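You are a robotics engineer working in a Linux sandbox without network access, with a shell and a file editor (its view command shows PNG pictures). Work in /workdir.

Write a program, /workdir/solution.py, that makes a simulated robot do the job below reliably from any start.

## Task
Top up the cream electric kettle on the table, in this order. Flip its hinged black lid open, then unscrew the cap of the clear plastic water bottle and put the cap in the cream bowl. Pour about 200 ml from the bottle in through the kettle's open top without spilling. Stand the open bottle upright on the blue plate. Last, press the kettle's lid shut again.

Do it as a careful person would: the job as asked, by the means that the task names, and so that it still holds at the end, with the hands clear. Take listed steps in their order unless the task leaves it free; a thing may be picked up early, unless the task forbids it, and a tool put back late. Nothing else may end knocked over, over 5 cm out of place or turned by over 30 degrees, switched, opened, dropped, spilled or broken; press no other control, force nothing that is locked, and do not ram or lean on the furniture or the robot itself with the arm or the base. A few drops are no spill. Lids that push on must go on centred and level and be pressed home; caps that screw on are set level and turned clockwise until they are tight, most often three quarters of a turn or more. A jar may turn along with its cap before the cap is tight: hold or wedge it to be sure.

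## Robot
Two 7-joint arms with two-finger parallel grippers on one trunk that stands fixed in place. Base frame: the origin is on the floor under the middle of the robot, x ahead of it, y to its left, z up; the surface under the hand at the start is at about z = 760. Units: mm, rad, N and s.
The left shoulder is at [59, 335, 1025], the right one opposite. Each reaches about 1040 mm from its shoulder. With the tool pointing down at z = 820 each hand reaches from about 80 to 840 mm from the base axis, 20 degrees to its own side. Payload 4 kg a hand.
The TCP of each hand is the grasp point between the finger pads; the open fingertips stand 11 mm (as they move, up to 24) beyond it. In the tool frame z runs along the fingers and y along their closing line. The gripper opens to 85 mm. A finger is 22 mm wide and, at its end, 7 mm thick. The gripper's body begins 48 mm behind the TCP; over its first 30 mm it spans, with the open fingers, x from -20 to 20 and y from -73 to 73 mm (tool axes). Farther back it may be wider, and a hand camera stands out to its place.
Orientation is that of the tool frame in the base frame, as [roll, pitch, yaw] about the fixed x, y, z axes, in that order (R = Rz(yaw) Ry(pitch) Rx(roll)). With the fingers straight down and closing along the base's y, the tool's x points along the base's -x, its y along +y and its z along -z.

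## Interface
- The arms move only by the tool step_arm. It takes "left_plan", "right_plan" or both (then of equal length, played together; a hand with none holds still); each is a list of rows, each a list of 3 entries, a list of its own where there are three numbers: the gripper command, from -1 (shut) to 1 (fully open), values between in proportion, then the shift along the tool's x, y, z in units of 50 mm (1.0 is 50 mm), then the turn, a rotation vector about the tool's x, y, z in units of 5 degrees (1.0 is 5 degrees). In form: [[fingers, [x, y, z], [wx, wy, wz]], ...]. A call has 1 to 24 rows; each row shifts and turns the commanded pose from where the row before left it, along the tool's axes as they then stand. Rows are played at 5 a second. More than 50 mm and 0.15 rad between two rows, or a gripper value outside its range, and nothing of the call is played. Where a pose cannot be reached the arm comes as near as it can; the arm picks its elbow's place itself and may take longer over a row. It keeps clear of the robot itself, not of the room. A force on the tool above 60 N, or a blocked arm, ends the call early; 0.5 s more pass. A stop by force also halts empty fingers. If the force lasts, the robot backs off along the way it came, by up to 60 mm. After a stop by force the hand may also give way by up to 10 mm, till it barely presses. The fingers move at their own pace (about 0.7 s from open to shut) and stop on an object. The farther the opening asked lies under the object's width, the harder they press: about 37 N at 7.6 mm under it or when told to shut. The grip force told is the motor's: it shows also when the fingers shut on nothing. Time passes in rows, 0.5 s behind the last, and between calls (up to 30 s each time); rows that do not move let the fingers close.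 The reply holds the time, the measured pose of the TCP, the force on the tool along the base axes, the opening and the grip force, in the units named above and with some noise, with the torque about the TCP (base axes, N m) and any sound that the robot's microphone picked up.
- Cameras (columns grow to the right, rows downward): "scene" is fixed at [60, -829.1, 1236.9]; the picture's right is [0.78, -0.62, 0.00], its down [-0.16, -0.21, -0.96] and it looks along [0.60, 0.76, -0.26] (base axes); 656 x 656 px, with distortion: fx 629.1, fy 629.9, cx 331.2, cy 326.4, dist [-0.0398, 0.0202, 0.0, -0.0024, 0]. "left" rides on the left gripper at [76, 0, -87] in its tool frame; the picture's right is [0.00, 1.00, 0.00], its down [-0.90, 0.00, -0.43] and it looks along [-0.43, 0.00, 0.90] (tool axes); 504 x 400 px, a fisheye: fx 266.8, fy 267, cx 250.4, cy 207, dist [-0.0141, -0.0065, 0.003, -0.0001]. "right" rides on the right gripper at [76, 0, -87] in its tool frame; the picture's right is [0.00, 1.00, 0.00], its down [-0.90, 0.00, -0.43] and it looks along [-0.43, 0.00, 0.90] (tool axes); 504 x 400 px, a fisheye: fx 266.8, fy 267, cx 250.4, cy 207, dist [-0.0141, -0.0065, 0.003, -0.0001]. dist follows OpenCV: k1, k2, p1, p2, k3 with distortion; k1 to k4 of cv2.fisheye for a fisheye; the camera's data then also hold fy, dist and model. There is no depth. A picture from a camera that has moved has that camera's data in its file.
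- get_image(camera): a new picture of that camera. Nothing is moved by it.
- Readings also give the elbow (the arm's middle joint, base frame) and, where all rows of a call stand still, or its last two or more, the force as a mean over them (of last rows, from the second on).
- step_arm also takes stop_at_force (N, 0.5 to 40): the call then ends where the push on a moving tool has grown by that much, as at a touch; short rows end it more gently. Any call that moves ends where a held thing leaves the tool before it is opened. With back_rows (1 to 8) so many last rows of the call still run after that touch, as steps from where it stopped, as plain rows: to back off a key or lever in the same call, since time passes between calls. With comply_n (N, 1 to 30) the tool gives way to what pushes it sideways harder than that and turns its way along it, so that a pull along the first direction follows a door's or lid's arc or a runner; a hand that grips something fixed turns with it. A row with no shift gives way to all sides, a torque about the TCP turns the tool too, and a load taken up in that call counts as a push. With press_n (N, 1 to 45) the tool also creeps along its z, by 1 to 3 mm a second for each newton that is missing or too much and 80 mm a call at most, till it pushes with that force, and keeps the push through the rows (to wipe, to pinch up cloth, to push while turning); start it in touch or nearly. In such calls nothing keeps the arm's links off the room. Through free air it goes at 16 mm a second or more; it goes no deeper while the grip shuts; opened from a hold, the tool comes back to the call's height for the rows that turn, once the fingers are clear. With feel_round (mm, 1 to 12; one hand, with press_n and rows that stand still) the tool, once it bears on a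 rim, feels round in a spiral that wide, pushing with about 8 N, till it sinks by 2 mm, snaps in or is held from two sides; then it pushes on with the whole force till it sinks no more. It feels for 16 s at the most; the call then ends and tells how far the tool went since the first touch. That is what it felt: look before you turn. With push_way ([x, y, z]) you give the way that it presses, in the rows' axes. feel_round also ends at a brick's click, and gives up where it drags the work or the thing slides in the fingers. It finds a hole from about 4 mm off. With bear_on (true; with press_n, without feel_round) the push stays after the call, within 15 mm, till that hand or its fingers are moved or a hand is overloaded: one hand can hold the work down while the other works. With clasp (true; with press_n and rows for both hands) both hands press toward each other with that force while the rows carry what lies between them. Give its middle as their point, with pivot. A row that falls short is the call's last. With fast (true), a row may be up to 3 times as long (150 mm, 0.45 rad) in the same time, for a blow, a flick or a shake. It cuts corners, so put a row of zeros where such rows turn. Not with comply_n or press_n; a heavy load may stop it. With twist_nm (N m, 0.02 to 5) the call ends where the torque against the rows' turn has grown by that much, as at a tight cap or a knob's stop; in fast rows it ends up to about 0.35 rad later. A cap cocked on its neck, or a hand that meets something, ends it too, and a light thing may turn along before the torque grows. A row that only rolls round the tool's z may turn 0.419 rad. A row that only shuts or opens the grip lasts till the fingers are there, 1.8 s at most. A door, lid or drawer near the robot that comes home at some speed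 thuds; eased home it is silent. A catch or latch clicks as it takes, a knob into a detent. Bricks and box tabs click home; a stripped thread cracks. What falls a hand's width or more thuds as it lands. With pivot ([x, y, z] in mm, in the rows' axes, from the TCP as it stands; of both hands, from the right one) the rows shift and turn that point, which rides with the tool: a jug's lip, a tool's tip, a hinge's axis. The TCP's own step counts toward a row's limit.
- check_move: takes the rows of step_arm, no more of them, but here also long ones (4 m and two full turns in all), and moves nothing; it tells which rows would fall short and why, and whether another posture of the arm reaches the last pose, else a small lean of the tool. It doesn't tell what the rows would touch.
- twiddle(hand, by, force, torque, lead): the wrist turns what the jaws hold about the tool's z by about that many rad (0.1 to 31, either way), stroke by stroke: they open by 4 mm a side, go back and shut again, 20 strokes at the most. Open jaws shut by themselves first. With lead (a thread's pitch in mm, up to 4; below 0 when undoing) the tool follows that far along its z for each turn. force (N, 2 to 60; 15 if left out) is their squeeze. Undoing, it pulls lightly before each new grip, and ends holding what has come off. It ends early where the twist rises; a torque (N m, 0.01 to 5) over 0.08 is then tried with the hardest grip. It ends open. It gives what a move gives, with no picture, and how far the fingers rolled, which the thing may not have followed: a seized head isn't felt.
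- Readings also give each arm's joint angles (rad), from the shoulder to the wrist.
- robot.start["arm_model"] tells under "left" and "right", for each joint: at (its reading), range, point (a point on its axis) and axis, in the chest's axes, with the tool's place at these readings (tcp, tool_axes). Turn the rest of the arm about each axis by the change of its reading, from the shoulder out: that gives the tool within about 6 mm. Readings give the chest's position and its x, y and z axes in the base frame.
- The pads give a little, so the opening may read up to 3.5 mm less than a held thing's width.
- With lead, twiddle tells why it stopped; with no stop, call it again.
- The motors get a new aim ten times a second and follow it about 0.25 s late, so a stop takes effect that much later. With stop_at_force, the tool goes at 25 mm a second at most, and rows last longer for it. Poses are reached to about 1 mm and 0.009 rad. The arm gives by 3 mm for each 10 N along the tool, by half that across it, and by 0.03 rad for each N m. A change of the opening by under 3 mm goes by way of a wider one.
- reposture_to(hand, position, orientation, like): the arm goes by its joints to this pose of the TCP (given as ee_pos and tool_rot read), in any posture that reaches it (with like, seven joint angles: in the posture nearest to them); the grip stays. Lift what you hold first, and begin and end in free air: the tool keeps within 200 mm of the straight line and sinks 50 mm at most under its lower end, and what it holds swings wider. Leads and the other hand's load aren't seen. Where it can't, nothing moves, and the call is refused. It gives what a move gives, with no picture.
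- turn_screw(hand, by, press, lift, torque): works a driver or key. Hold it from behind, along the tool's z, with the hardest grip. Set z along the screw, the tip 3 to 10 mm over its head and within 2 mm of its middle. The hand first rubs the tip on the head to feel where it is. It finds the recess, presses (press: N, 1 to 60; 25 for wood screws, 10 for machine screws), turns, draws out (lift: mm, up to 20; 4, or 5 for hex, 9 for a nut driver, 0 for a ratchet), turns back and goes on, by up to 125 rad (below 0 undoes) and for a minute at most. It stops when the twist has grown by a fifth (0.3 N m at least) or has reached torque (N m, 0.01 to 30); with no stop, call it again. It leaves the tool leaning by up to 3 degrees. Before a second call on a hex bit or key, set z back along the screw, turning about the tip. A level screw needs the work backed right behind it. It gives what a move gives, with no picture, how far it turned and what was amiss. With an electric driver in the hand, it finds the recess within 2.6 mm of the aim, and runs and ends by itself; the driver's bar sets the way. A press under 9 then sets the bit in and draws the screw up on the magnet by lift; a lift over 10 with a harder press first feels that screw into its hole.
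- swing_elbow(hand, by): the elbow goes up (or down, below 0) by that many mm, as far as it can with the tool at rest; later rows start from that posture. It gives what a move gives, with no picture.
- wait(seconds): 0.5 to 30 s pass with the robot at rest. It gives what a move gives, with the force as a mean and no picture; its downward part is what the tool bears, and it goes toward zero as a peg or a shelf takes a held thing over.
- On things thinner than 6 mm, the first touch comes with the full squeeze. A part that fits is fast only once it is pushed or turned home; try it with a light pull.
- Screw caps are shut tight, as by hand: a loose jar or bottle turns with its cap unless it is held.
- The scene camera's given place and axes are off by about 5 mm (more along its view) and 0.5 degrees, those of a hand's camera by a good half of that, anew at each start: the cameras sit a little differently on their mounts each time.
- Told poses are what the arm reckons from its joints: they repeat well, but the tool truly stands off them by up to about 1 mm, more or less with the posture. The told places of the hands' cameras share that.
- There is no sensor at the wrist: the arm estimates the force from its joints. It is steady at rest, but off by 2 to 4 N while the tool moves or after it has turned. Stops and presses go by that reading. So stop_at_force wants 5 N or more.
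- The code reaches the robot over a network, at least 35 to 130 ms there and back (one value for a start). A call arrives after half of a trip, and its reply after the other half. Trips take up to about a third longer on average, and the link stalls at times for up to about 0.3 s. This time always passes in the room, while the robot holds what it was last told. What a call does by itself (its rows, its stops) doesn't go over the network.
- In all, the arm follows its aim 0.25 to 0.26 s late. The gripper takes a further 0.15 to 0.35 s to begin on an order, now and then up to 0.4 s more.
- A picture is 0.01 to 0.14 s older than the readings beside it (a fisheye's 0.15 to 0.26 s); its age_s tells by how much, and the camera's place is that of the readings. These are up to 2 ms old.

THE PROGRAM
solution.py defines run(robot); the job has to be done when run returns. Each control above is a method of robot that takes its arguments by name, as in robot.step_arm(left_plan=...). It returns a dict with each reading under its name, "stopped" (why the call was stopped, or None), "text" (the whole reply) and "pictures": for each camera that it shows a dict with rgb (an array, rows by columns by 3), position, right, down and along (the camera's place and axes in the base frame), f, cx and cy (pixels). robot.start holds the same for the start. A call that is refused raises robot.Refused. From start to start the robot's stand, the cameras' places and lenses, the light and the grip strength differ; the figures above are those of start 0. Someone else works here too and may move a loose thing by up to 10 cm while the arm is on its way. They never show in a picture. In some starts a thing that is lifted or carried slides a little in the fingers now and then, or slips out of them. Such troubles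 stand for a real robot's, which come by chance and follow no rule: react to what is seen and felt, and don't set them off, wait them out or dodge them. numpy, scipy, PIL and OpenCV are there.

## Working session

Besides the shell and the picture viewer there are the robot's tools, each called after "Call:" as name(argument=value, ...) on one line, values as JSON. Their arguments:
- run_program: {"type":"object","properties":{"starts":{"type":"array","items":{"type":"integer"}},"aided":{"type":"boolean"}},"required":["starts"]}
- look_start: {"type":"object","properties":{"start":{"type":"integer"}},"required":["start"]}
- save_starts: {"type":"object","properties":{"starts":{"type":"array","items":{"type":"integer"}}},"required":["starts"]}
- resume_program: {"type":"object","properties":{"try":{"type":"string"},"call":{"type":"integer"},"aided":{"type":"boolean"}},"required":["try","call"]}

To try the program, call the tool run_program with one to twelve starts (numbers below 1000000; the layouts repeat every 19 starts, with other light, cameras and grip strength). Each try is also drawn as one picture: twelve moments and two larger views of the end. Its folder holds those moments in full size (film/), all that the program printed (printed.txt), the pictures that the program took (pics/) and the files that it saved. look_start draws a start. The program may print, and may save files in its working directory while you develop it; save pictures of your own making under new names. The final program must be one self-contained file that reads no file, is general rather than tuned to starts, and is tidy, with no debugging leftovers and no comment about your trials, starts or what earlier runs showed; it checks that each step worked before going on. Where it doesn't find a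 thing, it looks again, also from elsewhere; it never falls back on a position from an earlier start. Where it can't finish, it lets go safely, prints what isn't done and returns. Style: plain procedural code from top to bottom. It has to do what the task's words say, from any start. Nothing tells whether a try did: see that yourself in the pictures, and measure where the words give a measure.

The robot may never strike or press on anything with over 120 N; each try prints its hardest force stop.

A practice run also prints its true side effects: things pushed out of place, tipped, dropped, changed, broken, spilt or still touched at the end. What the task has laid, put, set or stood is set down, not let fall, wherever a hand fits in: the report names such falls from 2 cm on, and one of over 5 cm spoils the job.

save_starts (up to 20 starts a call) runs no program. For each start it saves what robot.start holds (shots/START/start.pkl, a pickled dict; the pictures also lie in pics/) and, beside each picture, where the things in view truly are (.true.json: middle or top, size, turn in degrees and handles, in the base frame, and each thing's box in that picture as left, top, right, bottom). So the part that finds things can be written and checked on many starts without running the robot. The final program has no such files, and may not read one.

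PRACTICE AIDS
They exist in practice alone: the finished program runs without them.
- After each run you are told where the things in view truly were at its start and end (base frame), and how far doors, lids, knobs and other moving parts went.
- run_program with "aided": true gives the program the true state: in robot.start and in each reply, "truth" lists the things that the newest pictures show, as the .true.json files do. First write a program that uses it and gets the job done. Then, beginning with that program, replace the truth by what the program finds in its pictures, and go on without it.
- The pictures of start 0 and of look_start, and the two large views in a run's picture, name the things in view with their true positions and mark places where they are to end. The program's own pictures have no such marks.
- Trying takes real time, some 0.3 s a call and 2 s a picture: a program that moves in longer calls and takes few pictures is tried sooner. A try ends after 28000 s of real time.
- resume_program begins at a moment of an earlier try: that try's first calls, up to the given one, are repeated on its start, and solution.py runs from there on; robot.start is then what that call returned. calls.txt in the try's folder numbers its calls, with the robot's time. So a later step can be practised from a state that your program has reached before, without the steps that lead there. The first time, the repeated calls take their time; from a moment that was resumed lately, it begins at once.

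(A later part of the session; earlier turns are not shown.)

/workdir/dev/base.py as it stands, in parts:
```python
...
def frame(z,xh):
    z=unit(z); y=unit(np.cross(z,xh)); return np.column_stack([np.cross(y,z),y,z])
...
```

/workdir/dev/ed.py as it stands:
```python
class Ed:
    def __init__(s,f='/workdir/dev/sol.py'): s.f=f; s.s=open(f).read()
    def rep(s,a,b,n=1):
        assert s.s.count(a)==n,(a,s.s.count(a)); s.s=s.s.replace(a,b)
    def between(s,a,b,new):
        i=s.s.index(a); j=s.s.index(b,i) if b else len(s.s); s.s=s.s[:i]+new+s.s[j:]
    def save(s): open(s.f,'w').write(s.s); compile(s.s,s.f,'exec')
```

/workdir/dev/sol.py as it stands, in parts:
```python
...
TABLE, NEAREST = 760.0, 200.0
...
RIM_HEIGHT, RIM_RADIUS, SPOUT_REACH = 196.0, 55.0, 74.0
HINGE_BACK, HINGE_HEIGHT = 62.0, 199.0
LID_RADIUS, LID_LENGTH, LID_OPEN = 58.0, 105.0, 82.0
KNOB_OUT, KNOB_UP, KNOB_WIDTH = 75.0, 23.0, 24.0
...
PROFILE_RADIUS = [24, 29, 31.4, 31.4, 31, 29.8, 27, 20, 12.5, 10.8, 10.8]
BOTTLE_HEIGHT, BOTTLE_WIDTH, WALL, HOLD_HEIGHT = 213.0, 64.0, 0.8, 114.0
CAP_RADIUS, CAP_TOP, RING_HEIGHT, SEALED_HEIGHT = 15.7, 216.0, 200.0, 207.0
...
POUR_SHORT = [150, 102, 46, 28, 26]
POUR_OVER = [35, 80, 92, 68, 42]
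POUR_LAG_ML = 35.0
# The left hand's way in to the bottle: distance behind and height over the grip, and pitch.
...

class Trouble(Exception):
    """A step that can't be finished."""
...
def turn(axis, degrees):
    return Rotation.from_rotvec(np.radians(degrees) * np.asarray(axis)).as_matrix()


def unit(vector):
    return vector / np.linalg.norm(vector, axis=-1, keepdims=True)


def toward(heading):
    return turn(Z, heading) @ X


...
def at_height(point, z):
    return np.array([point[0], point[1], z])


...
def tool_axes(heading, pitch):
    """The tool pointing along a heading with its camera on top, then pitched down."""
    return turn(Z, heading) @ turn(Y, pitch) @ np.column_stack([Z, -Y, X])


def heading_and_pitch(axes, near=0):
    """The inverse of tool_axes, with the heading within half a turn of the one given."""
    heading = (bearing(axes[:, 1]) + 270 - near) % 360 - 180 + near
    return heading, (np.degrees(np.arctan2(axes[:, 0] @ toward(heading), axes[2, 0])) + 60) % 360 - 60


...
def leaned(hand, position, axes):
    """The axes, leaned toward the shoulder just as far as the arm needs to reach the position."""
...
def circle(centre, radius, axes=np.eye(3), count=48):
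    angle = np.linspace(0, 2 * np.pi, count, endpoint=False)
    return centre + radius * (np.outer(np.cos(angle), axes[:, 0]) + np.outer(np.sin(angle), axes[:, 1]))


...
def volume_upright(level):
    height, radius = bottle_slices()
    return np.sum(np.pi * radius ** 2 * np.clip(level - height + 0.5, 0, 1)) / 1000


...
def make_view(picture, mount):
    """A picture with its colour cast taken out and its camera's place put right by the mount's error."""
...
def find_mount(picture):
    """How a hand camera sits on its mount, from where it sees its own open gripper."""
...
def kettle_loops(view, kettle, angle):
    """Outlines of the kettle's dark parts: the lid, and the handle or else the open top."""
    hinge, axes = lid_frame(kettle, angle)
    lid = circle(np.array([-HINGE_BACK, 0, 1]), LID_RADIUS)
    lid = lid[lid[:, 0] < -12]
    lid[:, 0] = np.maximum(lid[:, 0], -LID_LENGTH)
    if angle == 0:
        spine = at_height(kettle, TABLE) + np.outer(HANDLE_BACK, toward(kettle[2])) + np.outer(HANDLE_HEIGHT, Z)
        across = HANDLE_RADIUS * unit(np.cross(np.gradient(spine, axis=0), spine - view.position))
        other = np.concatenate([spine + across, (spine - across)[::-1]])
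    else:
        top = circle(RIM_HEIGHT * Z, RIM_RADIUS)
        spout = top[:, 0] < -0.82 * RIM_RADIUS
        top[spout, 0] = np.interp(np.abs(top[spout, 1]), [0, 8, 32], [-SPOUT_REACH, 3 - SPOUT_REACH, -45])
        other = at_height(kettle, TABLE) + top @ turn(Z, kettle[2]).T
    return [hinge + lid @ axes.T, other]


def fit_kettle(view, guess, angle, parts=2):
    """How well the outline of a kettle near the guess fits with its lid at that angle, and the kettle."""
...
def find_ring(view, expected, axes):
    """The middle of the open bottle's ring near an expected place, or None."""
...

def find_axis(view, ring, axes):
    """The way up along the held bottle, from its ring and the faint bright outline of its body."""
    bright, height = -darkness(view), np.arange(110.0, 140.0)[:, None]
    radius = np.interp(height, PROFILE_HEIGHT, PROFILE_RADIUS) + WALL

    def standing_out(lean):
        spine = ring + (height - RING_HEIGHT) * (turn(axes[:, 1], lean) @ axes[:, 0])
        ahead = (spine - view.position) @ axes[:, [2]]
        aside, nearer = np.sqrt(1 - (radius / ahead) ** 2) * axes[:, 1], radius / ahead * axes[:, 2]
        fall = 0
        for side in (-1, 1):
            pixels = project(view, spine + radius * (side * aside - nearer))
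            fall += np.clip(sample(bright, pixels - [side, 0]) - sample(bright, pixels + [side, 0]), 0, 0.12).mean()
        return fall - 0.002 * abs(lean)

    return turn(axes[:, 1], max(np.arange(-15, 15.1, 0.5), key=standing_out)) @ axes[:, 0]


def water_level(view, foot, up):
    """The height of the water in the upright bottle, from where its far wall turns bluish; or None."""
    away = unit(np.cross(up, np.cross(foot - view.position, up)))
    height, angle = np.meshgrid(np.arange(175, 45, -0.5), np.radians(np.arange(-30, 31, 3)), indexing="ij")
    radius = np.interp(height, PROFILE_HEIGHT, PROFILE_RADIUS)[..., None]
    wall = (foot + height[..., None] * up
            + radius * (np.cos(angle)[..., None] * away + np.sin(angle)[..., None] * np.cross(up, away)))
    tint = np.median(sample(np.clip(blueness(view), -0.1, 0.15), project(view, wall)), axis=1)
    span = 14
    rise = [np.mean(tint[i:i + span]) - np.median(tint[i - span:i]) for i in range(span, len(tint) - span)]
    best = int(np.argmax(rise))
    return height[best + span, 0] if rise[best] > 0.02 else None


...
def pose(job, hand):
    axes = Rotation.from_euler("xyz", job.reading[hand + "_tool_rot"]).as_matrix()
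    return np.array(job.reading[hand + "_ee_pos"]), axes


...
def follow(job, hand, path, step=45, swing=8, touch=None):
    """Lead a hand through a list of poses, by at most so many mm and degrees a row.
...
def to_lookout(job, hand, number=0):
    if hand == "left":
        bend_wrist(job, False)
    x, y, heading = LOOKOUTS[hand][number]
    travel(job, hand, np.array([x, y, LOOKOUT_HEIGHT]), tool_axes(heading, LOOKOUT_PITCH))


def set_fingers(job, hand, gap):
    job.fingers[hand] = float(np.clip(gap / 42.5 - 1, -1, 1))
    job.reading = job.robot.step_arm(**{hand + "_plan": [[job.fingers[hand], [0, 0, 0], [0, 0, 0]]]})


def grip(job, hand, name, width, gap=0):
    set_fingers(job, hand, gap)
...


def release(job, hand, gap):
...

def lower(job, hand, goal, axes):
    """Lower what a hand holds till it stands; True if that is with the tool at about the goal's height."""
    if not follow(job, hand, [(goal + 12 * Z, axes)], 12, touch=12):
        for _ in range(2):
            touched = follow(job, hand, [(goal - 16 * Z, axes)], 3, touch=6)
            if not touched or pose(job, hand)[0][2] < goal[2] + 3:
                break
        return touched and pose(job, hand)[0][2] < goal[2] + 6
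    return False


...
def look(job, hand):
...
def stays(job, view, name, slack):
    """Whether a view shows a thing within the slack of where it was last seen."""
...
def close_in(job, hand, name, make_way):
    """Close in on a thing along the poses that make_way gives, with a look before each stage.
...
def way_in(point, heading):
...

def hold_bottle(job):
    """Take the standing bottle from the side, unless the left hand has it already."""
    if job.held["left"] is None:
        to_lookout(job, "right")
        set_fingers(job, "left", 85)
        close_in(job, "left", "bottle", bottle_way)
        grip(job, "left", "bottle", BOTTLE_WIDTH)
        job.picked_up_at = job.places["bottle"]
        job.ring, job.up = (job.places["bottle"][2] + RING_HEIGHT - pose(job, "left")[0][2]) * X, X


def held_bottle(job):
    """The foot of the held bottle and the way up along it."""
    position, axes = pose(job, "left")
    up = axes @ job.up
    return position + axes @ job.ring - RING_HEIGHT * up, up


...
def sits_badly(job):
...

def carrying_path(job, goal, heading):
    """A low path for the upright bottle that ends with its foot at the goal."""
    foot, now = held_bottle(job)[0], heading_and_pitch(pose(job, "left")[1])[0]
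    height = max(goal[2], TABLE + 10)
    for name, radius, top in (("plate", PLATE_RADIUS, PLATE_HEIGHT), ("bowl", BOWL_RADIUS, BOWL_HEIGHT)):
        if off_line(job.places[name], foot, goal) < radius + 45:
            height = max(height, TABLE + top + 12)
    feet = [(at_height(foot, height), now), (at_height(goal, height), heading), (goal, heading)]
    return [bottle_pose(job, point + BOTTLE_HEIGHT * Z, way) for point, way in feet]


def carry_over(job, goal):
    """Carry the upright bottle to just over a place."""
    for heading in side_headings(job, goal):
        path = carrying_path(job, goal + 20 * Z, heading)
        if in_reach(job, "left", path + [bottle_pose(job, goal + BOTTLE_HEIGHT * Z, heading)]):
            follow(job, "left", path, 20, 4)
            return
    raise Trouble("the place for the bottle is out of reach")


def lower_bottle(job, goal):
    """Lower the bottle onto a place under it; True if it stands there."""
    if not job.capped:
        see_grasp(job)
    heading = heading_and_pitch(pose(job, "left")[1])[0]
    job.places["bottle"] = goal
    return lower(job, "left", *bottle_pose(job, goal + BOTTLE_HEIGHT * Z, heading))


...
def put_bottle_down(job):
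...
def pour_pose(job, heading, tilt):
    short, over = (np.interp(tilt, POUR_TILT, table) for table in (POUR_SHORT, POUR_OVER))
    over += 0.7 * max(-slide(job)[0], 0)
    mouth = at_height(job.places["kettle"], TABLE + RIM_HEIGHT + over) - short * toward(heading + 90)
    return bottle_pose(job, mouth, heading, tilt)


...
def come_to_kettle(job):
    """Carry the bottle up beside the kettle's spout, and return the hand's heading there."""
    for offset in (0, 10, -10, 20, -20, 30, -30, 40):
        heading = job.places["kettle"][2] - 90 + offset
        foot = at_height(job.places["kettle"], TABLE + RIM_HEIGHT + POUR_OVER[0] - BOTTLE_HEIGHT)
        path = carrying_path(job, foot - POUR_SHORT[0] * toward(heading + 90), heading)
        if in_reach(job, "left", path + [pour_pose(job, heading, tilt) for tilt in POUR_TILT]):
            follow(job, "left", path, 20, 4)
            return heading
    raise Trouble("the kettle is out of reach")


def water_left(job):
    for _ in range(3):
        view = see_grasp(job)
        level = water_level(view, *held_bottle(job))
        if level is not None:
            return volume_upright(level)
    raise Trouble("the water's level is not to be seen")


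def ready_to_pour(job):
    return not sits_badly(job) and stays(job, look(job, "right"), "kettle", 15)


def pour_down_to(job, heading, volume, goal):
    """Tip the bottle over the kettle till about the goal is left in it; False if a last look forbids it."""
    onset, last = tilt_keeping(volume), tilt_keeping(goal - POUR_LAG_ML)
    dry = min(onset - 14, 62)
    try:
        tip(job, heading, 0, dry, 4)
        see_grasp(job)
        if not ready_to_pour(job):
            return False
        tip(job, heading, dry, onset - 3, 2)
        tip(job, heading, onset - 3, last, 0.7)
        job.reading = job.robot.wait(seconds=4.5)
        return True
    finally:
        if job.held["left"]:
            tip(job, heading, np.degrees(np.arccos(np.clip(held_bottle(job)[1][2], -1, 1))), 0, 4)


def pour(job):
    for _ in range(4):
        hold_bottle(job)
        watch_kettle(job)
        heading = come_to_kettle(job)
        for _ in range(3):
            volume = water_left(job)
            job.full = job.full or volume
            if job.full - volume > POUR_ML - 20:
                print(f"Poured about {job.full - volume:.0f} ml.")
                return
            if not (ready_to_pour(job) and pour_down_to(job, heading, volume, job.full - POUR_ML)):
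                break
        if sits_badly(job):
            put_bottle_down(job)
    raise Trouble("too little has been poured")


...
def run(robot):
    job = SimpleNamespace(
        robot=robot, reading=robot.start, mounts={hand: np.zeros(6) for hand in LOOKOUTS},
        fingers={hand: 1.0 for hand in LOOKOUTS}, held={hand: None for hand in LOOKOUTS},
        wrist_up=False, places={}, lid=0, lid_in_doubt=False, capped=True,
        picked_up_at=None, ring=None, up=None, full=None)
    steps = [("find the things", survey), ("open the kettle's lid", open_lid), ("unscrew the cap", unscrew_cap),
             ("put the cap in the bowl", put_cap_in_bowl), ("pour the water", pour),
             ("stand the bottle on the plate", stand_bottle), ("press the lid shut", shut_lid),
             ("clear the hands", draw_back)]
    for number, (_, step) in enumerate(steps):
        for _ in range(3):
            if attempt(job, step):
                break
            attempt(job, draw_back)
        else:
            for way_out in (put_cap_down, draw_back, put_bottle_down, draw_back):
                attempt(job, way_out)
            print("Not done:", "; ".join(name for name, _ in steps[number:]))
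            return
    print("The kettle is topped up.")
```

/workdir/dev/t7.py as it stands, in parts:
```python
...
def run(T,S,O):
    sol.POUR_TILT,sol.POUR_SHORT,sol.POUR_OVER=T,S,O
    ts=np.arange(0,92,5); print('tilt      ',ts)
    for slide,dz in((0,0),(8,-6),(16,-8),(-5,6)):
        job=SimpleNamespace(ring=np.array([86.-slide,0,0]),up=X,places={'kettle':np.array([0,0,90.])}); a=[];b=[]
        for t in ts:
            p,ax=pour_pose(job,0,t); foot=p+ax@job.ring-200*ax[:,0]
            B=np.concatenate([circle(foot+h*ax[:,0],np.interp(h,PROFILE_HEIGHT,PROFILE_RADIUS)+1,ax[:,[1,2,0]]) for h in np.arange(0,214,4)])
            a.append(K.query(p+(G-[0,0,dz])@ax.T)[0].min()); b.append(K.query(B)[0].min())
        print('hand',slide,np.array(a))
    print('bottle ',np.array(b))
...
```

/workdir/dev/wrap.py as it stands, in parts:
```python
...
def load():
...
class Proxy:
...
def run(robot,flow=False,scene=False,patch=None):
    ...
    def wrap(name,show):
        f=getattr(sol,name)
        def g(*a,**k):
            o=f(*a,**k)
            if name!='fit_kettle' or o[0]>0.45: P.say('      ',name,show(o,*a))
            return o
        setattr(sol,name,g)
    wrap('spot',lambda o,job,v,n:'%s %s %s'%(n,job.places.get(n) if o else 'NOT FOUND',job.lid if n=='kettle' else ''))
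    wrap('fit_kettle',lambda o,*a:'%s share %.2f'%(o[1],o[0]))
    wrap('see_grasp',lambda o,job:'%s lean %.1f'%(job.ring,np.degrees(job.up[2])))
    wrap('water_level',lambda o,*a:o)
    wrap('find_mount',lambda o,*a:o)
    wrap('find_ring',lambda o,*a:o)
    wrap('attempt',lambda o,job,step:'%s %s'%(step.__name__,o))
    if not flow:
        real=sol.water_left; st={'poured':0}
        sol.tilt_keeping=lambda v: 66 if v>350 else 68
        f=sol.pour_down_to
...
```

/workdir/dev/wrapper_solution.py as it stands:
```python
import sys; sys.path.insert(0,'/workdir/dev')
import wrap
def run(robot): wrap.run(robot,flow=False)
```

```bash
cd /workdir; cp dev/wrapper_solution.py solution.py; python3 - <<'E'
import sys; sys.path.insert(0,'/workdir/dev')
from ed import Ed
e=Ed()
e.between("def find_axis(","def water_level(","")
e.rep("BOTTLE_HEIGHT, BOTTLE_WIDTH, WALL, HOLD_HEIGHT = 213.0, 64.0, 0.8, 114.0","BOTTLE_HEIGHT, BOTTLE_WIDTH, HOLD_HEIGHT, CARRY_HEIGHT = 213.0, 64.0, 110.0, 9.0")
e.rep("POUR_OVER = [35, 80, 92, 68, 42]","POUR_OVER = [BOTTLE_HEIGHT + CARRY_HEIGHT - RIM_HEIGHT, 76, 90, 66, 41]")
e.rep('''    if not follow(job, hand, [(goal + 12 * Z, axes)], 12, touch=12):
''','''    if not follow(job, hand, [(goal + np.clip(pose(job, hand)[0][2] - goal[2], 0, 12) * Z, axes)], 12, touch=12):
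''')
e.between("def hold_bottle(job):","def carrying_path(",'''def grip_bottle(job):
    grip(job, "left", "bottle", BOTTLE_WIDTH)
    job.ring = (RING_HEIGHT - HOLD_HEIGHT) * X


def hold_bottle(job):
    """Take the standing bottle from the side, unless the left hand has it already."""
    if job.held["left"] is None:
        to_lookout(job, "right")
        set_fingers(job, "left", 85)
        close_in(job, "left", "bottle", bottle_way)
        grip_bottle(job)
        job.picked_up_at = job.places["bottle"]


def see_grasp(job):
    """Note where the open bottle's ring now is in the tool frame, and return the view."""
    for _ in range(3):
        view = look(job, "left")
        position, axes = pose(job, "left")
        ring = find_ring(view, position + axes @ job.ring, axes[:, [1, 2, 0]])
        if ring is not None:
            job.ring = axes.T @ (ring - position)
            return view
    raise Trouble("the bottle's neck is not to be seen")


def slide(job):
    return job.ring - (RING_HEIGHT - HOLD_HEIGHT) * X


def has_slid(job):
    return np.any(np.abs(slide(job)) > SLIDE_LIMITS)


def bottle_axis(job):
    """The way up along the held bottle in the tool frame. Toward the palm it may have shifted as well as leaned."""
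    return unit(job.ring * [1, has_slid(job), 0.5])


def held_bottle(job):
    """The foot of the held bottle and the way up along it."""
    position, axes = pose(job, "left")
    up = axes @ bottle_axis(job)
    return position + axes @ job.ring - RING_HEIGHT * up, up


def left_heading(job):
    return heading_and_pitch(pose(job, "left")[1])[0]


def bottle_pose(job, mouth, heading, tilt=0):
    """The left tool's pose that has the bottle's mouth at a point, tilted to the left of the heading."""
    up = bottle_axis(job)
    axes = turn(toward(heading), -tilt) @ tool_axes(heading, 0) @ turn(np.cross(up, X), np.degrees(1))
    return mouth - axes @ (job.ring + (BOTTLE_HEIGHT - RING_HEIGHT) * up), axes


''')
e.rep('''    foot, now = held_bottle(job)[0], heading_and_pitch(pose(job, "left")[1])[0]
    height = max(goal[2], TABLE + 10)
''','''    foot, height = held_bottle(job)[0], max(goal[2], TABLE + CARRY_HEIGHT)
''')
e.rep("height = max(height, TABLE + top + 12)","height = max(height, TABLE + top + CARRY_HEIGHT)")
e.rep("feet = [(at_height(foot, height), now),","feet = [(at_height(foot, height), left_heading(job)),")
e.rep("path = carrying_path(job, goal + 20 * Z, heading)","path = carrying_path(job, goal + CARRY_HEIGHT * Z, heading)")
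e.rep('''    heading = heading_and_pitch(pose(job, "left")[1])[0]
    job.places["bottle"] = goal
    return lower(job, "left", *bottle_pose(job, goal + BOTTLE_HEIGHT * Z, heading))
''','''    job.places["bottle"] = goal
    return lower(job, "left", *bottle_pose(job, goal + BOTTLE_HEIGHT * Z, left_heading(job)))
''')
e.rep('''    position, axes = pose(job, "left")
    follow(job, "left", way_in(position, heading_and_pitch(axes)[0])[-2:0:-1], 15, 5)
''','''    follow(job, "left", way_in(pose(job, "left")[0], left_heading(job))[-2:0:-1], 15, 5)


def grip_anew(job):
    """Stand the bottle on the table under it, and grip it again where it should be held."""
    if not lower_bottle(job, at_height(held_bottle(job)[0], TABLE)):
        raise Trouble("the bottle does not stand on the table")
    release(job, "left", 85)
    for _ in range(2):
        if not stays(job, look(job, "left"), "bottle", 30):
            raise Trouble("the bottle is no longer between the fingers")
        follow(job, "left", way_in(job.places["bottle"] + HOLD_HEIGHT * Z, left_heading(job))[-1:], 5, 2)
    grip_bottle(job)
''')
e.rep("POUR_LAG_ML = 35.0\n","POUR_LAG_ML = 35.0\nSLIDE_LIMITS = [8.0, 4.5, 7.0]\n")
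e.rep('''    over += 0.7 * max(-slide(job)[0], 0)
''','')
e.rep('''        foot = at_height(job.places["kettle"], TABLE + RIM_HEIGHT + POUR_OVER[0] - BOTTLE_HEIGHT)
''','''        foot = at_height(job.places["kettle"], TABLE + CARRY_HEIGHT)
''')
e.between("def water_left(job):","def pour_down_to(",'''def water_left(job):
    for _ in range(4):
        view = see_grasp(job)
        if has_slid(job):
            grip_anew(job)
        elif (level := water_level(view, *held_bottle(job))) is not None:
            return volume_upright(level)
    raise Trouble("the water's level is not to be seen")


def ready_to_pour(job):
    return not has_slid(job) and stays(job, look(job, "right"), "kettle", 15)


''')
e.rep('''        if sits_badly(job):
            put_bottle_down(job)
''','')
e.rep("ring=None, up=None, full=None","ring=None, full=None")
e.rep('''    for _ in range(4):
        carry_over(job, job.places["plate"] + PLATE_FLOOR * Z)
''','''    for _ in range(4):
        see_grasp(job)
        carry_over(job, job.places["plate"] + PLATE_FLOOR * Z)
''')
e.rep('''    lid = circle(np.array([-HINGE_BACK, 0, 1]), LID_RADIUS)
''','''    lid = circle(np.array([-LID_MIDDLE, 0, 1]), LID_RADIUS)
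''')
e.rep("LID_RADIUS, LID_LENGTH, LID_OPEN = 58.0, 105.0, 82.0","LID_MIDDLE, LID_RADIUS, LID_LENGTH, LID_OPEN = 60.8, 58.0, 103.8, 82.0")
e.save()
e=Ed('/workdir/dev/wrap.py')
e.rep("lambda o,job:'%s lean %.1f'%(job.ring,np.degrees(job.up[2])))","lambda o,job:job.ring)")
e.save()
E
cat > dev/t10.py <<'E'
import sys,time; sys.path.insert(0,'/workdir/dev')
from sol import *; import pickle,sol,glob,collections
np.set_printoptions(precision=2,suppress=True,linewidth=200)
def L(f): return pickle.load(open(f,'rb'))
R=collections.defaultdict(list)
for d in sorted(glob.glob(sys.argv[1])):
    s=L(d+'/start.pkl'); M={h:find_mount(s['pictures'][h]) for h in('left','right')}; T={}
    for f in sorted(glob.glob(d+'/v*.pkl')):
        p=L(f); T.update({t['name']:t for t in p['truth']}); h='left' if f.endswith('_l.pkl') else 'right'; st='/'.join(p['stack'])
        if not('lid' in st or 'kettle' in st or 'ready' in st or st=='survey' and h=='left'): continue
        lid=T['electric kettle lid']; k=np.array([lid['pivot'][0],lid['pivot'][1]-62,90.]); a=82 if lid['now']>40 else 0
        v=make_view(p['pic'],M[h]); above=v.position[2]>TABLE+RIM_HEIGHT+100
        sh,o=fit_kettle(v,k,a,1+above); R[(st,a,int(round(p['r'][h+'_ee_pos'][2],-1)) if a==0 else 0)].append(np.r_[o-k,sh])
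for k,v in R.items(): v=np.array(v); print(k,len(v),'mean',v.mean(0),'sd',v.std(0),'min share %.2f'%v[:,3].min())
E
python3 dev/t10.py 'runs/014*'; python3 --version
python3 - <<'E'
import sys; sys.path.insert(0,'/workdir/dev')
from sol import *
job=SimpleNamespace(ring=np.array([66,-7,4.]))
p,a=bottle_pose(job,np.array([0,0,213.]),-30); print(a@bottle_axis(job),p+a@job.ring)
E
sed -i 's/ring=np.array(\[86.-slide/ring=np.array([90.-slide/; $d' dev/t7.py; python3 dev/t7.py
```

```text
('survey', 0, 1200) 12 mean [-2.71  0.09 -1.46  0.84] sd [0.91 0.91 0.34 0.03] min share 0.78
('open_lid/swing_lid/close_in', 0, 1090) 12 mean [-0.41  0.11 -0.05  0.81] sd [0.78 0.75 0.1  0.03] min share 0.78
('open_lid/swing_lid/close_in', 0, 1030) 12 mean [-0.21  0.06  0.04  0.77] sd [0.67 0.68 0.1  0.03] min share 0.72
('open_lid/swing_lid', 82, 0) 12 mean [-0.22  0.81  0.05  0.97] sd [0.54 0.72 0.03 0.02] min share 0.95
('pour/watch_kettle', 82, 0) 17 mean [ 0.68  5.98 -0.45  0.99] sd [0.87 1.71 0.18 0.  ] min share 0.98
('pour/ready_to_pour', 82, 0) 12 mean [ 0.71  5.61 -0.45  0.99] sd [0.92 1.74 0.18 0.  ] min share 0.98
('pour/pour_down_to/ready_to_pour', 82, 0) 12 mean [ 1.12  5.18 -0.06  0.87] sd [0.94 1.72 0.16 0.01] min share 0.85
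('shut_lid/swing_lid/close_in', 82, 0) 24 mean [-0.08  0.89  0.04  0.95] sd [0.51 0.71 0.03 0.04] min share 0.86
('shut_lid/swing_lid', 0, 1090) 12 mean [-0.94  0.57 -0.6   0.8 ] sd [0.73 0.83 0.25 0.02] min share 0.76
Python 3.13.15
[1.58725321e-04 1.53571865e-04 9.99999976e-01] [-2.06342917e-03 -1.99643425e-03  2.00000000e+02]
tilt       [ 0  5 10 15 20 25 30 35 40 45 50 55 60 65 70 75 80 85 90]
hand 0 [26. 29. 30. 31. 32. 32. 33. 31. 29. 28. 24. 21. 23. 24. 25. 28. 32. 36. 39.]
hand 8 [24. 27. 27. 26. 26. 26. 26. 24. 21. 19. 16. 13. 14. 16. 17. 20. 24. 28. 31.]
hand 16 [25. 26. 24. 23. 22. 21. 21. 18. 15. 13.  9.  7.  8.  9.  9. 12. 16. 20. 23.]
hand -5 [28. 31. 33. 34. 36. 37. 38. 37. 36. 33. 29. 25. 27. 29. 30. 33. 37. 41. 44.]
bottle  [41. 47. 42. 37. 34. 32. 31. 27. 24. 21. 21. 22. 20. 18. 16. 15. 15. 15. 14.]
```

```bash
cd /workdir; wc -l dev/sol.py; cat dev/sol.py | sed -n 1,420p
```

```text
1146 dev/sol.py
"""Top up the kettle from the water bottle.

The left hand works the kettle's lid and holds, pours and stands the bottle.
The right hand unscrews the cap, lays it in the bowl and then keeps watch.
Lengths are in mm, angles in degrees, volumes in ml, all in the base frame.
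"""
from types import SimpleNamespace

import cv2
import numpy as np
from scipy.ndimage import map_coordinates, maximum_filter
from scipy.optimize import brentq, least_squares
from scipy.spatial.transform import Rotation

X, Y, Z = np.eye(3)
TABLE, NEAREST = 760.0, 200.0
POUR_ML = 200.0

# The kettle, measured from the middle of its foot; "back" is toward its handle.
RIM_HEIGHT, RIM_RADIUS, SPOUT_REACH = 196.0, 55.0, 74.0
HINGE_BACK, HINGE_HEIGHT = 62.0, 199.0
LID_MIDDLE, LID_RADIUS, LID_LENGTH, LID_OPEN = 60.8, 58.0, 103.8, 82.0
KNOB_OUT, KNOB_UP, KNOB_WIDTH = 75.0, 23.0, 24.0
HANDLE_RADIUS = 11.0
HANDLE_BACK = [74, 82, 90, 98, 105, 111, 116, 120, 122, 123, 123, 124]
HANDLE_HEIGHT = [178, 178, 178, 177, 175, 170, 164, 155, 144, 132, 120, 108]

# The bottle: its inner radius over the height, its cap and the yellow ring under the cap.
PROFILE_HEIGHT = [0, 4, 10, 125, 133, 140, 150, 170, 190, 195, 213]
PROFILE_RADIUS = [24, 29, 31.4, 31.4, 31, 29.8, 27, 20, 12.5, 10.8, 10.8]
BOTTLE_HEIGHT, BOTTLE_WIDTH, HOLD_HEIGHT, CARRY_HEIGHT = 213.0, 64.0, 110.0, 9.0
CAP_RADIUS, CAP_TOP, RING_HEIGHT, SEALED_HEIGHT = 15.7, 216.0, 200.0, 207.0
# Heights from the middle and radii of the cap, of the ring, and of both together.
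CAP_SHAPE = [(-6.5, CAP_RADIUS), (4.5, CAP_RADIUS), (6.5, 13.7)]
RING_SHAPE = [(-2.0, 15.1), (2.0, 15.1)]
SEALED_SHAPE = [(-9.0, CAP_RADIUS), (7.0, CAP_RADIUS), (9.0, 13.7)]

BOWL_RADIUS, BOWL_HEIGHT, BOWL_FLOOR = 75.0, 67.0, 8.0
PLATE_RADIUS, PLATE_HEIGHT, PLATE_FLOOR = 99.0, 19.0, 7.0

# The robot.
SHOULDER = {"left": np.array([59.0, 335.0, 1025.0]), "right": np.array([59.0, -335.0, 1025.0])}
WRIST_BEHIND, WRIST_NEAREST, WRIST_REACH = 310.0, 295.0, 712.0
LAST_JOINT_SENSE = {"left": -1, "right": 1}
TRAVEL_HEIGHT = TABLE + 370
# Where each hand surveys the table from, as x, y and heading. The first is its place of rest.
LOOKOUTS = {"left": [(540, 230, 150), (500, 60, 135), (450, 380, 165), (590, 130, 140)],
            "right": [(430, -350, 165), (480, -130, 175), (430, -480, 145), (560, -300, 165)]}
# Where the left wrist changes between bent down (False) and bent up (True): reach, pitch and posture.
CHANGEOVER_HEADING = -30.0
CHANGEOVER = {False: (430, 90, [0.5, 0.3, 0, 1.3, 0, 1.6, 0]), True: (680, 15, [0.5, 0.35, 0, 1.95, 0, -0.5, 0])}
LOOKOUT_HEIGHT, LOOKOUT_PITCH = TABLE + 440, 103.0
CAMERA_PLACE = np.array([76.3, 0.0, -86.4])
CAMERA_AXES = np.array([[0, -0.90283, -0.43], [1, 0, 0], [0, -0.43, 0.90283]])
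FINGERTIP_ROW, LENS_RADIUS = 243, 282
# Edges of one half of the open gripper as its own camera sees them, in the tool frame.
GRIPPER_EDGES = np.array([
    [[9.5, 41.0, 7.4], [-3.4, 40.7, 6.8]], [[-10.3, 42.5, 5.9], [-8.8, 41.9, -23.6]],
    [[19.2, 29.6, -49.0], [18.2, 22.4, -57.4]], [[12.1, 21.6, -56.0], [12.3, 18.5, -53.4]],
    [[13.4, 14.4, -50.1], [13.4, 8.9, -50.1]], [[13.4, 7.3, -50.2], [13.5, 2.2, -51.6]],
    [[20.2, 31.2, -64.5], [19.9, 37.2, -57.5]], [[-9.1, 60.1, -44.2], [-8.8, 58.3, -57.1]],
    [[14.8, 68.1, -64.7], [14.5, 70.9, -45.1]], [[14.7, 70.6, -39.5], [14.7, 67.6, -36.6]],
    [[15.7, 65.3, -37.0], [15.5, 61.4, -37.9]], [[10.5, 62.9, -35.3], [10.5, 58.5, -33.7]],
    [[8.5, 55.1, -20.5], [9.2, 54.4, -8.2]]])

# The mouth's way during the pour: tilt, distance short of the kettle's middle, height over its rim.
POUR_TILT = [0, 30, 55, 72, 90]
POUR_SHORT = [150, 102, 46, 28, 26]
POUR_OVER = [BOTTLE_HEIGHT + CARRY_HEIGHT - RIM_HEIGHT, 76, 90, 66, 41]
POUR_LAG_ML = 35.0
SLIDE_LIMITS = [8.0, 4.5, 7.0]
# The left hand's way in to the bottle: distance behind and height over the grip, and pitch.
BOTTLE_WAY = [(110, 170, 25), (80, 75, 30), (58, 15, 25), (35, 0, 0), (0, 0, 0)]


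class Trouble(Exception):
    """A step that can't be finished."""


# ---------------------------------------------------------------- geometry

def turn(axis, degrees):
    return Rotation.from_rotvec(np.radians(degrees) * np.asarray(axis)).as_matrix()


def unit(vector):
    return vector / np.linalg.norm(vector, axis=-1, keepdims=True)


def toward(heading):
    return turn(Z, heading) @ X


def bearing(vector):
    return np.degrees(np.arctan2(vector[1], vector[0]))


def apart(a, b):
    return float(np.linalg.norm((a - b)[:2]))


def at_height(point, z):
    return np.array([point[0], point[1], z])


def off_line(point, a, b):
    """Level distance of a point from the stretch a to b."""
    share = np.clip((point - a)[:2] @ (b - a)[:2] / (apart(a, b) ** 2 + 1e-9), 0, 1)
    return apart(point, a + share * (b - a))


def tool_axes(heading, pitch):
    """The tool pointing along a heading with its camera on top, then pitched down."""
    return turn(Z, heading) @ turn(Y, pitch) @ np.column_stack([Z, -Y, X])


def heading_and_pitch(axes, near=0):
    """The inverse of tool_axes, with the heading within half a turn of the one given."""
    heading = (bearing(axes[:, 1]) + 270 - near) % 360 - 180 + near
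    return heading, (np.degrees(np.arctan2(axes[:, 0] @ toward(heading), axes[2, 0])) + 60) % 360 - 60


def twist_between(axes, goal_axes):
    return Rotation.from_matrix(axes.T @ goal_axes).as_rotvec(degrees=True)


def wrist_distance(hand, position, axes):
    return np.linalg.norm(position - WRIST_BEHIND * axes[:, 2] - SHOULDER[hand])


def leaned(hand, position, axes):
    """The axes, leaned toward the shoulder just as far as the arm needs to reach the position."""
    hinge = unit(np.cross(position - SHOULDER[hand], Z))
    for lean in range(0, 40, 2):
        if wrist_distance(hand, position, turn(hinge, lean) @ axes) < WRIST_REACH:
            break
    return turn(hinge, lean) @ axes


def eased(hand, position, axes):
    """The pose, shifted level just as far as it takes to keep the arm neither stretched nor folded."""
    wrist = position - WRIST_BEHIND * axes[:, 2] - SHOULDER[hand]
    least, most = (np.sqrt(max(limit ** 2 - wrist[2] ** 2, 0)) for limit in (WRIST_NEAREST, WRIST_REACH))
    out = np.linalg.norm(wrist[:2])
    return position + (np.clip(out, least, most) - out) * unit(at_height(wrist, 0)), axes


def circle(centre, radius, axes=np.eye(3), count=48):
    angle = np.linspace(0, 2 * np.pi, count, endpoint=False)
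    return centre + radius * (np.outer(np.cos(angle), axes[:, 0]) + np.outer(np.sin(angle), axes[:, 1]))


def lid_frame(kettle, angle):
    """The hinge and the lid's axes (back, across, up) of a kettle given as x, y, handle's heading."""
    hinge = at_height(kettle, TABLE + HINGE_HEIGHT) + HINGE_BACK * toward(kettle[2])
    return hinge, turn(Z, kettle[2]) @ turn(Y, angle)


def knob_pose(kettle, angle, standoff):
    """The tool's pose square to the lid, so far from the middle of its knob."""
    (hinge, axes), (_, shut) = lid_frame(kettle, angle), lid_frame(kettle, 0)
    offset = np.array([-KNOB_OUT, 0, KNOB_UP + standoff])
    return hinge + axes @ offset, axes @ shut.T @ leaned("left", hinge + shut @ offset, tool_axes(kettle[2], 90))


# ---------------------------------------------------------------- water in the bottle

def bottle_slices():
    height = np.arange(0.5, BOTTLE_HEIGHT)
    return height, np.interp(height, PROFILE_HEIGHT, PROFILE_RADIUS)


def volume_upright(level):
    height, radius = bottle_slices()
    return np.sum(np.pi * radius ** 2 * np.clip(level - height + 0.5, 0, 1)) / 1000


def volume_kept(tilt):
    """What stays under the lip of the tilted bottle."""
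    height, radius = bottle_slices()
    surface = (BOTTLE_HEIGHT - height) / np.tan(np.radians(tilt)) - PROFILE_RADIUS[-1]
    wet = np.clip(surface / radius, -1, 1)
    return np.sum(radius ** 2 * (np.arccos(-wet) + wet * np.sqrt(1 - wet ** 2))) / 1000


def tilt_keeping(volume):
    return brentq(lambda tilt: volume_kept(tilt) - np.clip(volume, 30, 490), 45, 110)


# ---------------------------------------------------------------- pictures

def project(view, points):
    """Pixels of points in a hand camera's fisheye picture."""
    local = (points - view.position) @ view.axes
    aside = np.hypot(local[..., 0], local[..., 1]) + 1e-9
    angle = np.arctan2(aside, local[..., 2])
    bent = angle * (1 + sum(k * angle ** (2 * i + 2) for i, k in enumerate(view.dist)))
    return view.centre + view.focal * local[..., :2] * (bent / aside)[..., None]


def ray(view, pixel):
    flat = (np.asarray(pixel, float) - view.centre) / view.focal
    straight = cv2.fisheye.undistortPoints(flat.reshape(1, 1, 2), np.eye(3), view.dist)
    return view.axes @ unit(np.append(straight.ravel(), 1))


def in_sight(view, pixels):
    """Which pixels lie within the picture and clear of the hand's own fingers."""
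    column, row = pixels[..., 0], pixels[..., 1]
    return ((column > 3) & (column < view.rgb.shape[1] - 4) & (row > 3) & (row < FINGERTIP_ROW)
            & (np.linalg.norm(pixels - view.centre, axis=-1) < LENS_RADIUS))


def sample(image, pixels):
    return map_coordinates(image, [pixels[..., 1], pixels[..., 0]], order=1, mode="nearest")


def make_view(picture, mount):
    """A picture with its colour cast taken out and its camera's place put right by the mount's error."""
    rgb = cv2.GaussianBlur(picture["rgb"].astype(np.float32), (0, 0), 0.8)
    lit = rgb[:FINGERTIP_ROW][rgb[:FINGERTIP_ROW].mean(2) > 40]
    if len(lit):
        rgb = rgb / np.median(lit / lit.mean(1, keepdims=True), axis=0)
    tool = np.column_stack([picture["right"], picture["down"], picture["along"]]) @ CAMERA_AXES.T
    return SimpleNamespace(
        rgb=rgb, position=picture["position"] + tool @ mount[:3], axes=tool @ turn(mount[3:], 1) @ CAMERA_AXES,
        centre=np.array([picture["cx"], picture["cy"]]), focal=np.array([picture["f"], picture["fy"]]),
        dist=np.asarray(picture["dist"], float))


def darkness(view):
    return -np.log(view.rgb.max(2) + 8)


def yellowness(view):
    return (view.rgb[..., :2].min(2) - view.rgb[..., 2]) / (view.rgb[..., 0] + 20)


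def blueness(view):
    return (view.rgb[..., 2] - view.rgb[..., 0]) / (view.rgb[..., 2] + 20)


def loop_edges(view, loops):
    """Pixels and outward normals along closed outlines."""
    pixels, normals = [], []
    for loop in loops:
        points = project(view, loop)
        along = unit(np.roll(points, -1, 0) - np.roll(points, 1, 0))
        normal = along[:, ::-1] * [1, -1]
        pixels.append(points)
        normals.append(normal * np.sign(np.sum(normal * (points - points.mean(0)))))
    return np.concatenate(pixels), np.concatenate(normals)


def fit_edges(image, edges, guess, spread, reaches, contrast, usable):
    """Fit a model's outline to where the image falls off outward.

    edges(values) gives the outline's pixels and normals. Returns the values, the share of the
    usable outline that lies on an edge, and the share of the outline that is usable.
    """
    values = np.array(guess, float)
    for reach in reaches:
        pixels, normals = edges(values)
        steps = np.arange(-reach - 1, reach + 1.1, 0.5)
        profile = sample(image, pixels[:, None] + normals[:, None] * steps[:, None])
        fall, steps = profile[:, :-4] - profile[:, 4:], steps[2:-2]
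        near_best = np.abs(steps - steps[fall.argmax(1)][:, None]) <= 1.5
        weight = np.clip(fall - 0.7 * fall.max(1, keepdims=True), 0, None) * near_best + 1e-9
        found = pixels + normals * (weight @ steps / weight.sum(1))[:, None]
        seen = usable(pixels)
        good = seen & (fall.max(1) > contrast)

        def misses(trial):
            return np.r_[np.sum((edges(trial)[0] - found) * normals, 1) * good / 0.7, (trial - guess) / spread]

        values = least_squares(misses, values, loss="cauchy", f_scale=max(1.5, reach / 4)).x
    on_edge = good & (np.abs(misses(values)[:len(good)]) < 1.15 * reach)
    return values, on_edge.sum() / max(seen.sum(), 1), seen.mean()


def find_mount(picture):
    """How a hand camera sits on its mount, from where it sees its own open gripper."""
    view = make_view(picture, np.zeros(6))
    ends = np.concatenate([GRIPPER_EDGES, (GRIPPER_EDGES * [1, -1, 1])[:, ::-1]])
    along = np.repeat(ends[:, 1] - ends[:, 0], 6, axis=0)
    points = np.repeat(ends[:, 0], 6, axis=0) + along * np.tile(np.linspace(0, 1, 6), len(ends))[:, None]

    def edges(mount):
        view.position, view.axes = CAMERA_PLACE + mount[:3], turn(mount[3:], 1) @ CAMERA_AXES
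        pixels = project(view, points)
        return pixels, unit(project(view, points + 0.01 * along) - pixels)[:, ::-1] * [-1, 1]

    mount, share, _ = fit_edges(darkness(view), edges, np.zeros(6), np.repeat([2.5, 0.3], 3), (22, 14, 7, 3, 2),
                                0.1, lambda pixels: pixels[:, 1] < view.rgb.shape[0] - 2)
    return mount if share > 0.65 else None


def round_candidates(view, image, radius, z, contrast):
    """The likeliest middles of a level disc of that radius and height that stands out in the image."""
    step, count = 2.0, 32
    xs, ys = np.meshgrid(np.arange(200, 980, step), np.arange(-700, 700, step))
    pixels = project(view, np.stack([xs, ys, np.full_like(xs, z)], -1))
    flat = np.where(in_sight(view, pixels), sample(image, pixels), np.nan)
    score = np.zeros_like(flat)
    for way in circle(np.zeros(3), 1 / step, count=count)[:, 1::-1]:
        inside, outside = (np.roll(flat, -np.round(way * r).astype(int), (0, 1)) for r in (radius - 6, radius + 6))
        score += np.nan_to_num(np.clip((inside - outside) / contrast, -0.5, 1)) / count
    score = cv2.GaussianBlur(score, (0, 0), 1.5)
    peaks = np.argwhere((score == maximum_filter(score, 21)) & (score > 0.3))
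    peaks = sorted(map(tuple, peaks), key=lambda peak: -score[peak])[:3]
    return [np.array([xs[peak], ys[peak], z]) for peak in peaks]


def find_dish(view, image, radius, height, contrast, least):
    """The middle of the foot of a round dish of which at least that share stands out in the image, or None."""
    best, best_share = None, least
    for guess in round_candidates(view, image, radius, TABLE + height, 2 * contrast):
        place, share, seen = fit_edges(
            image, lambda xy: loop_edges(view, [circle(at_height(xy, TABLE + height), radius)]),
            guess[:2], 20, (6, 3), contrast / 2, lambda pixels: in_sight(view, pixels))
        inner, outer = (project(view, circle(at_height(place, TABLE + height), size * radius)) for size in (0.85, 1.1))
        filled = (sample(image, inner) - sample(image, outer) > contrast)[in_sight(view, outer)]
        if seen > 0.55 and filled.mean() > least and share > best_share:
            best, best_share = at_height(place, TABLE), share
    return best


def find_bowl(view):
    creaminess = np.minimum(yellowness(view), 0.3) - 0.1 * darkness(view)
    return find_dish(view, creaminess, BOWL_RADIUS, BOWL_HEIGHT, 0.06, 0.65)


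def find_plate(view):
    return find_dish(view, np.maximum(blueness(view), 0), PLATE_RADIUS, PLATE_HEIGHT, 0.15, 0.35)


def kettle_loops(view, kettle, angle):
    """Outlines of the kettle's dark parts: the lid, and the handle or else the open top."""
    hinge, axes = lid_frame(kettle, angle)
    lid = circle(np.array([-LID_MIDDLE, 0, 1]), LID_RADIUS)
    lid = lid[lid[:, 0] < -12]
    lid[:, 0] = np.maximum(lid[:, 0], -LID_LENGTH)
    if angle == 0:
        spine = at_height(kettle, TABLE) + np.outer(HANDLE_BACK, toward(kettle[2])) + np.outer(HANDLE_HEIGHT, Z)
        across = HANDLE_RADIUS * unit(np.cross(np.gradient(spine, axis=0), spine - view.position))
        other = np.concatenate([spine + across, (spine - across)[::-1]])
    else:
        top = circle(RIM_HEIGHT * Z, RIM_RADIUS)
        spout = top[:, 0] < -0.82 * RIM_RADIUS
        top[spout, 0] = np.interp(np.abs(top[spout, 1]), [0, 8, 32], [-SPOUT_REACH, 3 - SPOUT_REACH, -45])
        other = at_height(kettle, TABLE) + top @ turn(Z, kettle[2]).T
    return [hinge + lid @ axes.T, other]


def fit_kettle(view, guess, angle, parts=2):
    """How well the outline of a kettle near the guess fits with its lid at that angle, and the kettle."""
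    nearness = max(1, 300 / np.linalg.norm(at_height(guess, TABLE + RIM_HEIGHT) - view.position))

    def edges(trial):
        return loop_edges(view, [loop + trial[3] * Z for loop in kettle_loops(view, trial, angle)[:parts]])

    spread = np.array([10, 10, 8, 0.3] if parts > 1 else [10, 10, 0.3, 3])
    kettle, share, seen = fit_edges(darkness(view), edges, np.append(guess, 0), spread,
                                    nearness * np.array([9, 5, 2]), 0.15, lambda pixels: in_sight(view, pixels))
    return share if seen > 0.55 else 0, kettle[:3]


def find_kettle(view, last, angle):
    """The kettle with its lid at that angle, as x, y and the heading of its handle; or None.

    From above it is sought all over the table. From the side only the open lid of the last known kettle is.
    """
    dark, from_above = darkness(view), view.position[2] > TABLE + RIM_HEIGHT + 100

    def standing_out(kettle):
        pixels, normals = loop_edges(view, kettle_loops(view, kettle, angle))
        fall = sample(dark, pixels - 4 * normals) - sample(dark, pixels + 4 * normals)
        return np.sum(np.clip(fall, -0.2, 0.4) * in_sight(view, pixels))

    fits = [fit_kettle(view, last, angle, 1 + from_above)] if last is not None and (from_above or angle) else []
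    if from_above and not any(share > 0.75 for share, _ in fits):
        for middle in round_candidates(view, dark, RIM_RADIUS + 1, TABLE + RIM_HEIGHT + 2, 0.5):
            for quarter in np.arange(-90, 270, 3).reshape(4, -1):
                guess = max((at_height(middle, heading) for heading in quarter), key=standing_out)
                fits.append(fit_kettle(view, guess, angle))
    share, kettle = max(fits, key=lambda fit: fit[0], default=(0, None))
    return kettle if share > 0.55 else None


def yellow_patches(view):
    """The convex outlines of patches of the cap's yellow, as cut out at several strengths of colour."""
    yellow, hulls = yellowness(view), []
    for least in (0.33, 0.42, 0.52, 0.2, 0.12):
        mask = cv2.morphologyEx((yellow > least).astype(np.uint8), cv2.MORPH_CLOSE, np.ones((7, 7)))
        for contour in cv2.findContours(mask, cv2.RETR_EXTERNAL, cv2.CHAIN_APPROX_NONE)[0]:
            hull, (left, top, width, height) = cv2.convexHull(contour), cv2.boundingRect(contour)
            if cv2.contourArea(hull) > 40 and yellow[top:top + height, left:left + width].max() > 0.33:
                hulls.append(hull[:, 0])
    return [hull for hull in hulls if in_sight(view, hull).mean() > 0.7]


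def fit_yellow(view, hull, shape, guess, spread, axes):
    """The middle of a turned shape that has this outline, or None if it doesn't fit."""
    rims = np.concatenate([circle(height * axes[:, 2], radius, axes) for height, radius in shape])
    ways = circle(np.zeros(3), 1, count=16)[:, :2]
    outline = (hull @ ways.T).max(0) + 0.5

    def extents(middle):
        return project(view, middle + rims) @ ways.T

    outermost = rims[extents(guess).argmax(0)]
    away = np.cross(axes[:, 2], np.cross(guess - view.position, axes[:, 2]))
    shown = (outermost @ axes[:, 2] > 0) | (outermost @ away < 0)

    def misses(middle):
        return np.r_[(extents(middle).max(0) - outline)[shown], (middle - guess) / spread]

    middle = least_squares(misses, guess, loss="soft_l1").x
    fits = np.percentile(np.abs(misses(middle)[:-3]), 75) < 0.8 + 0.04 * np.ptp(hull, axis=0).max()
    return middle if fits else None
```

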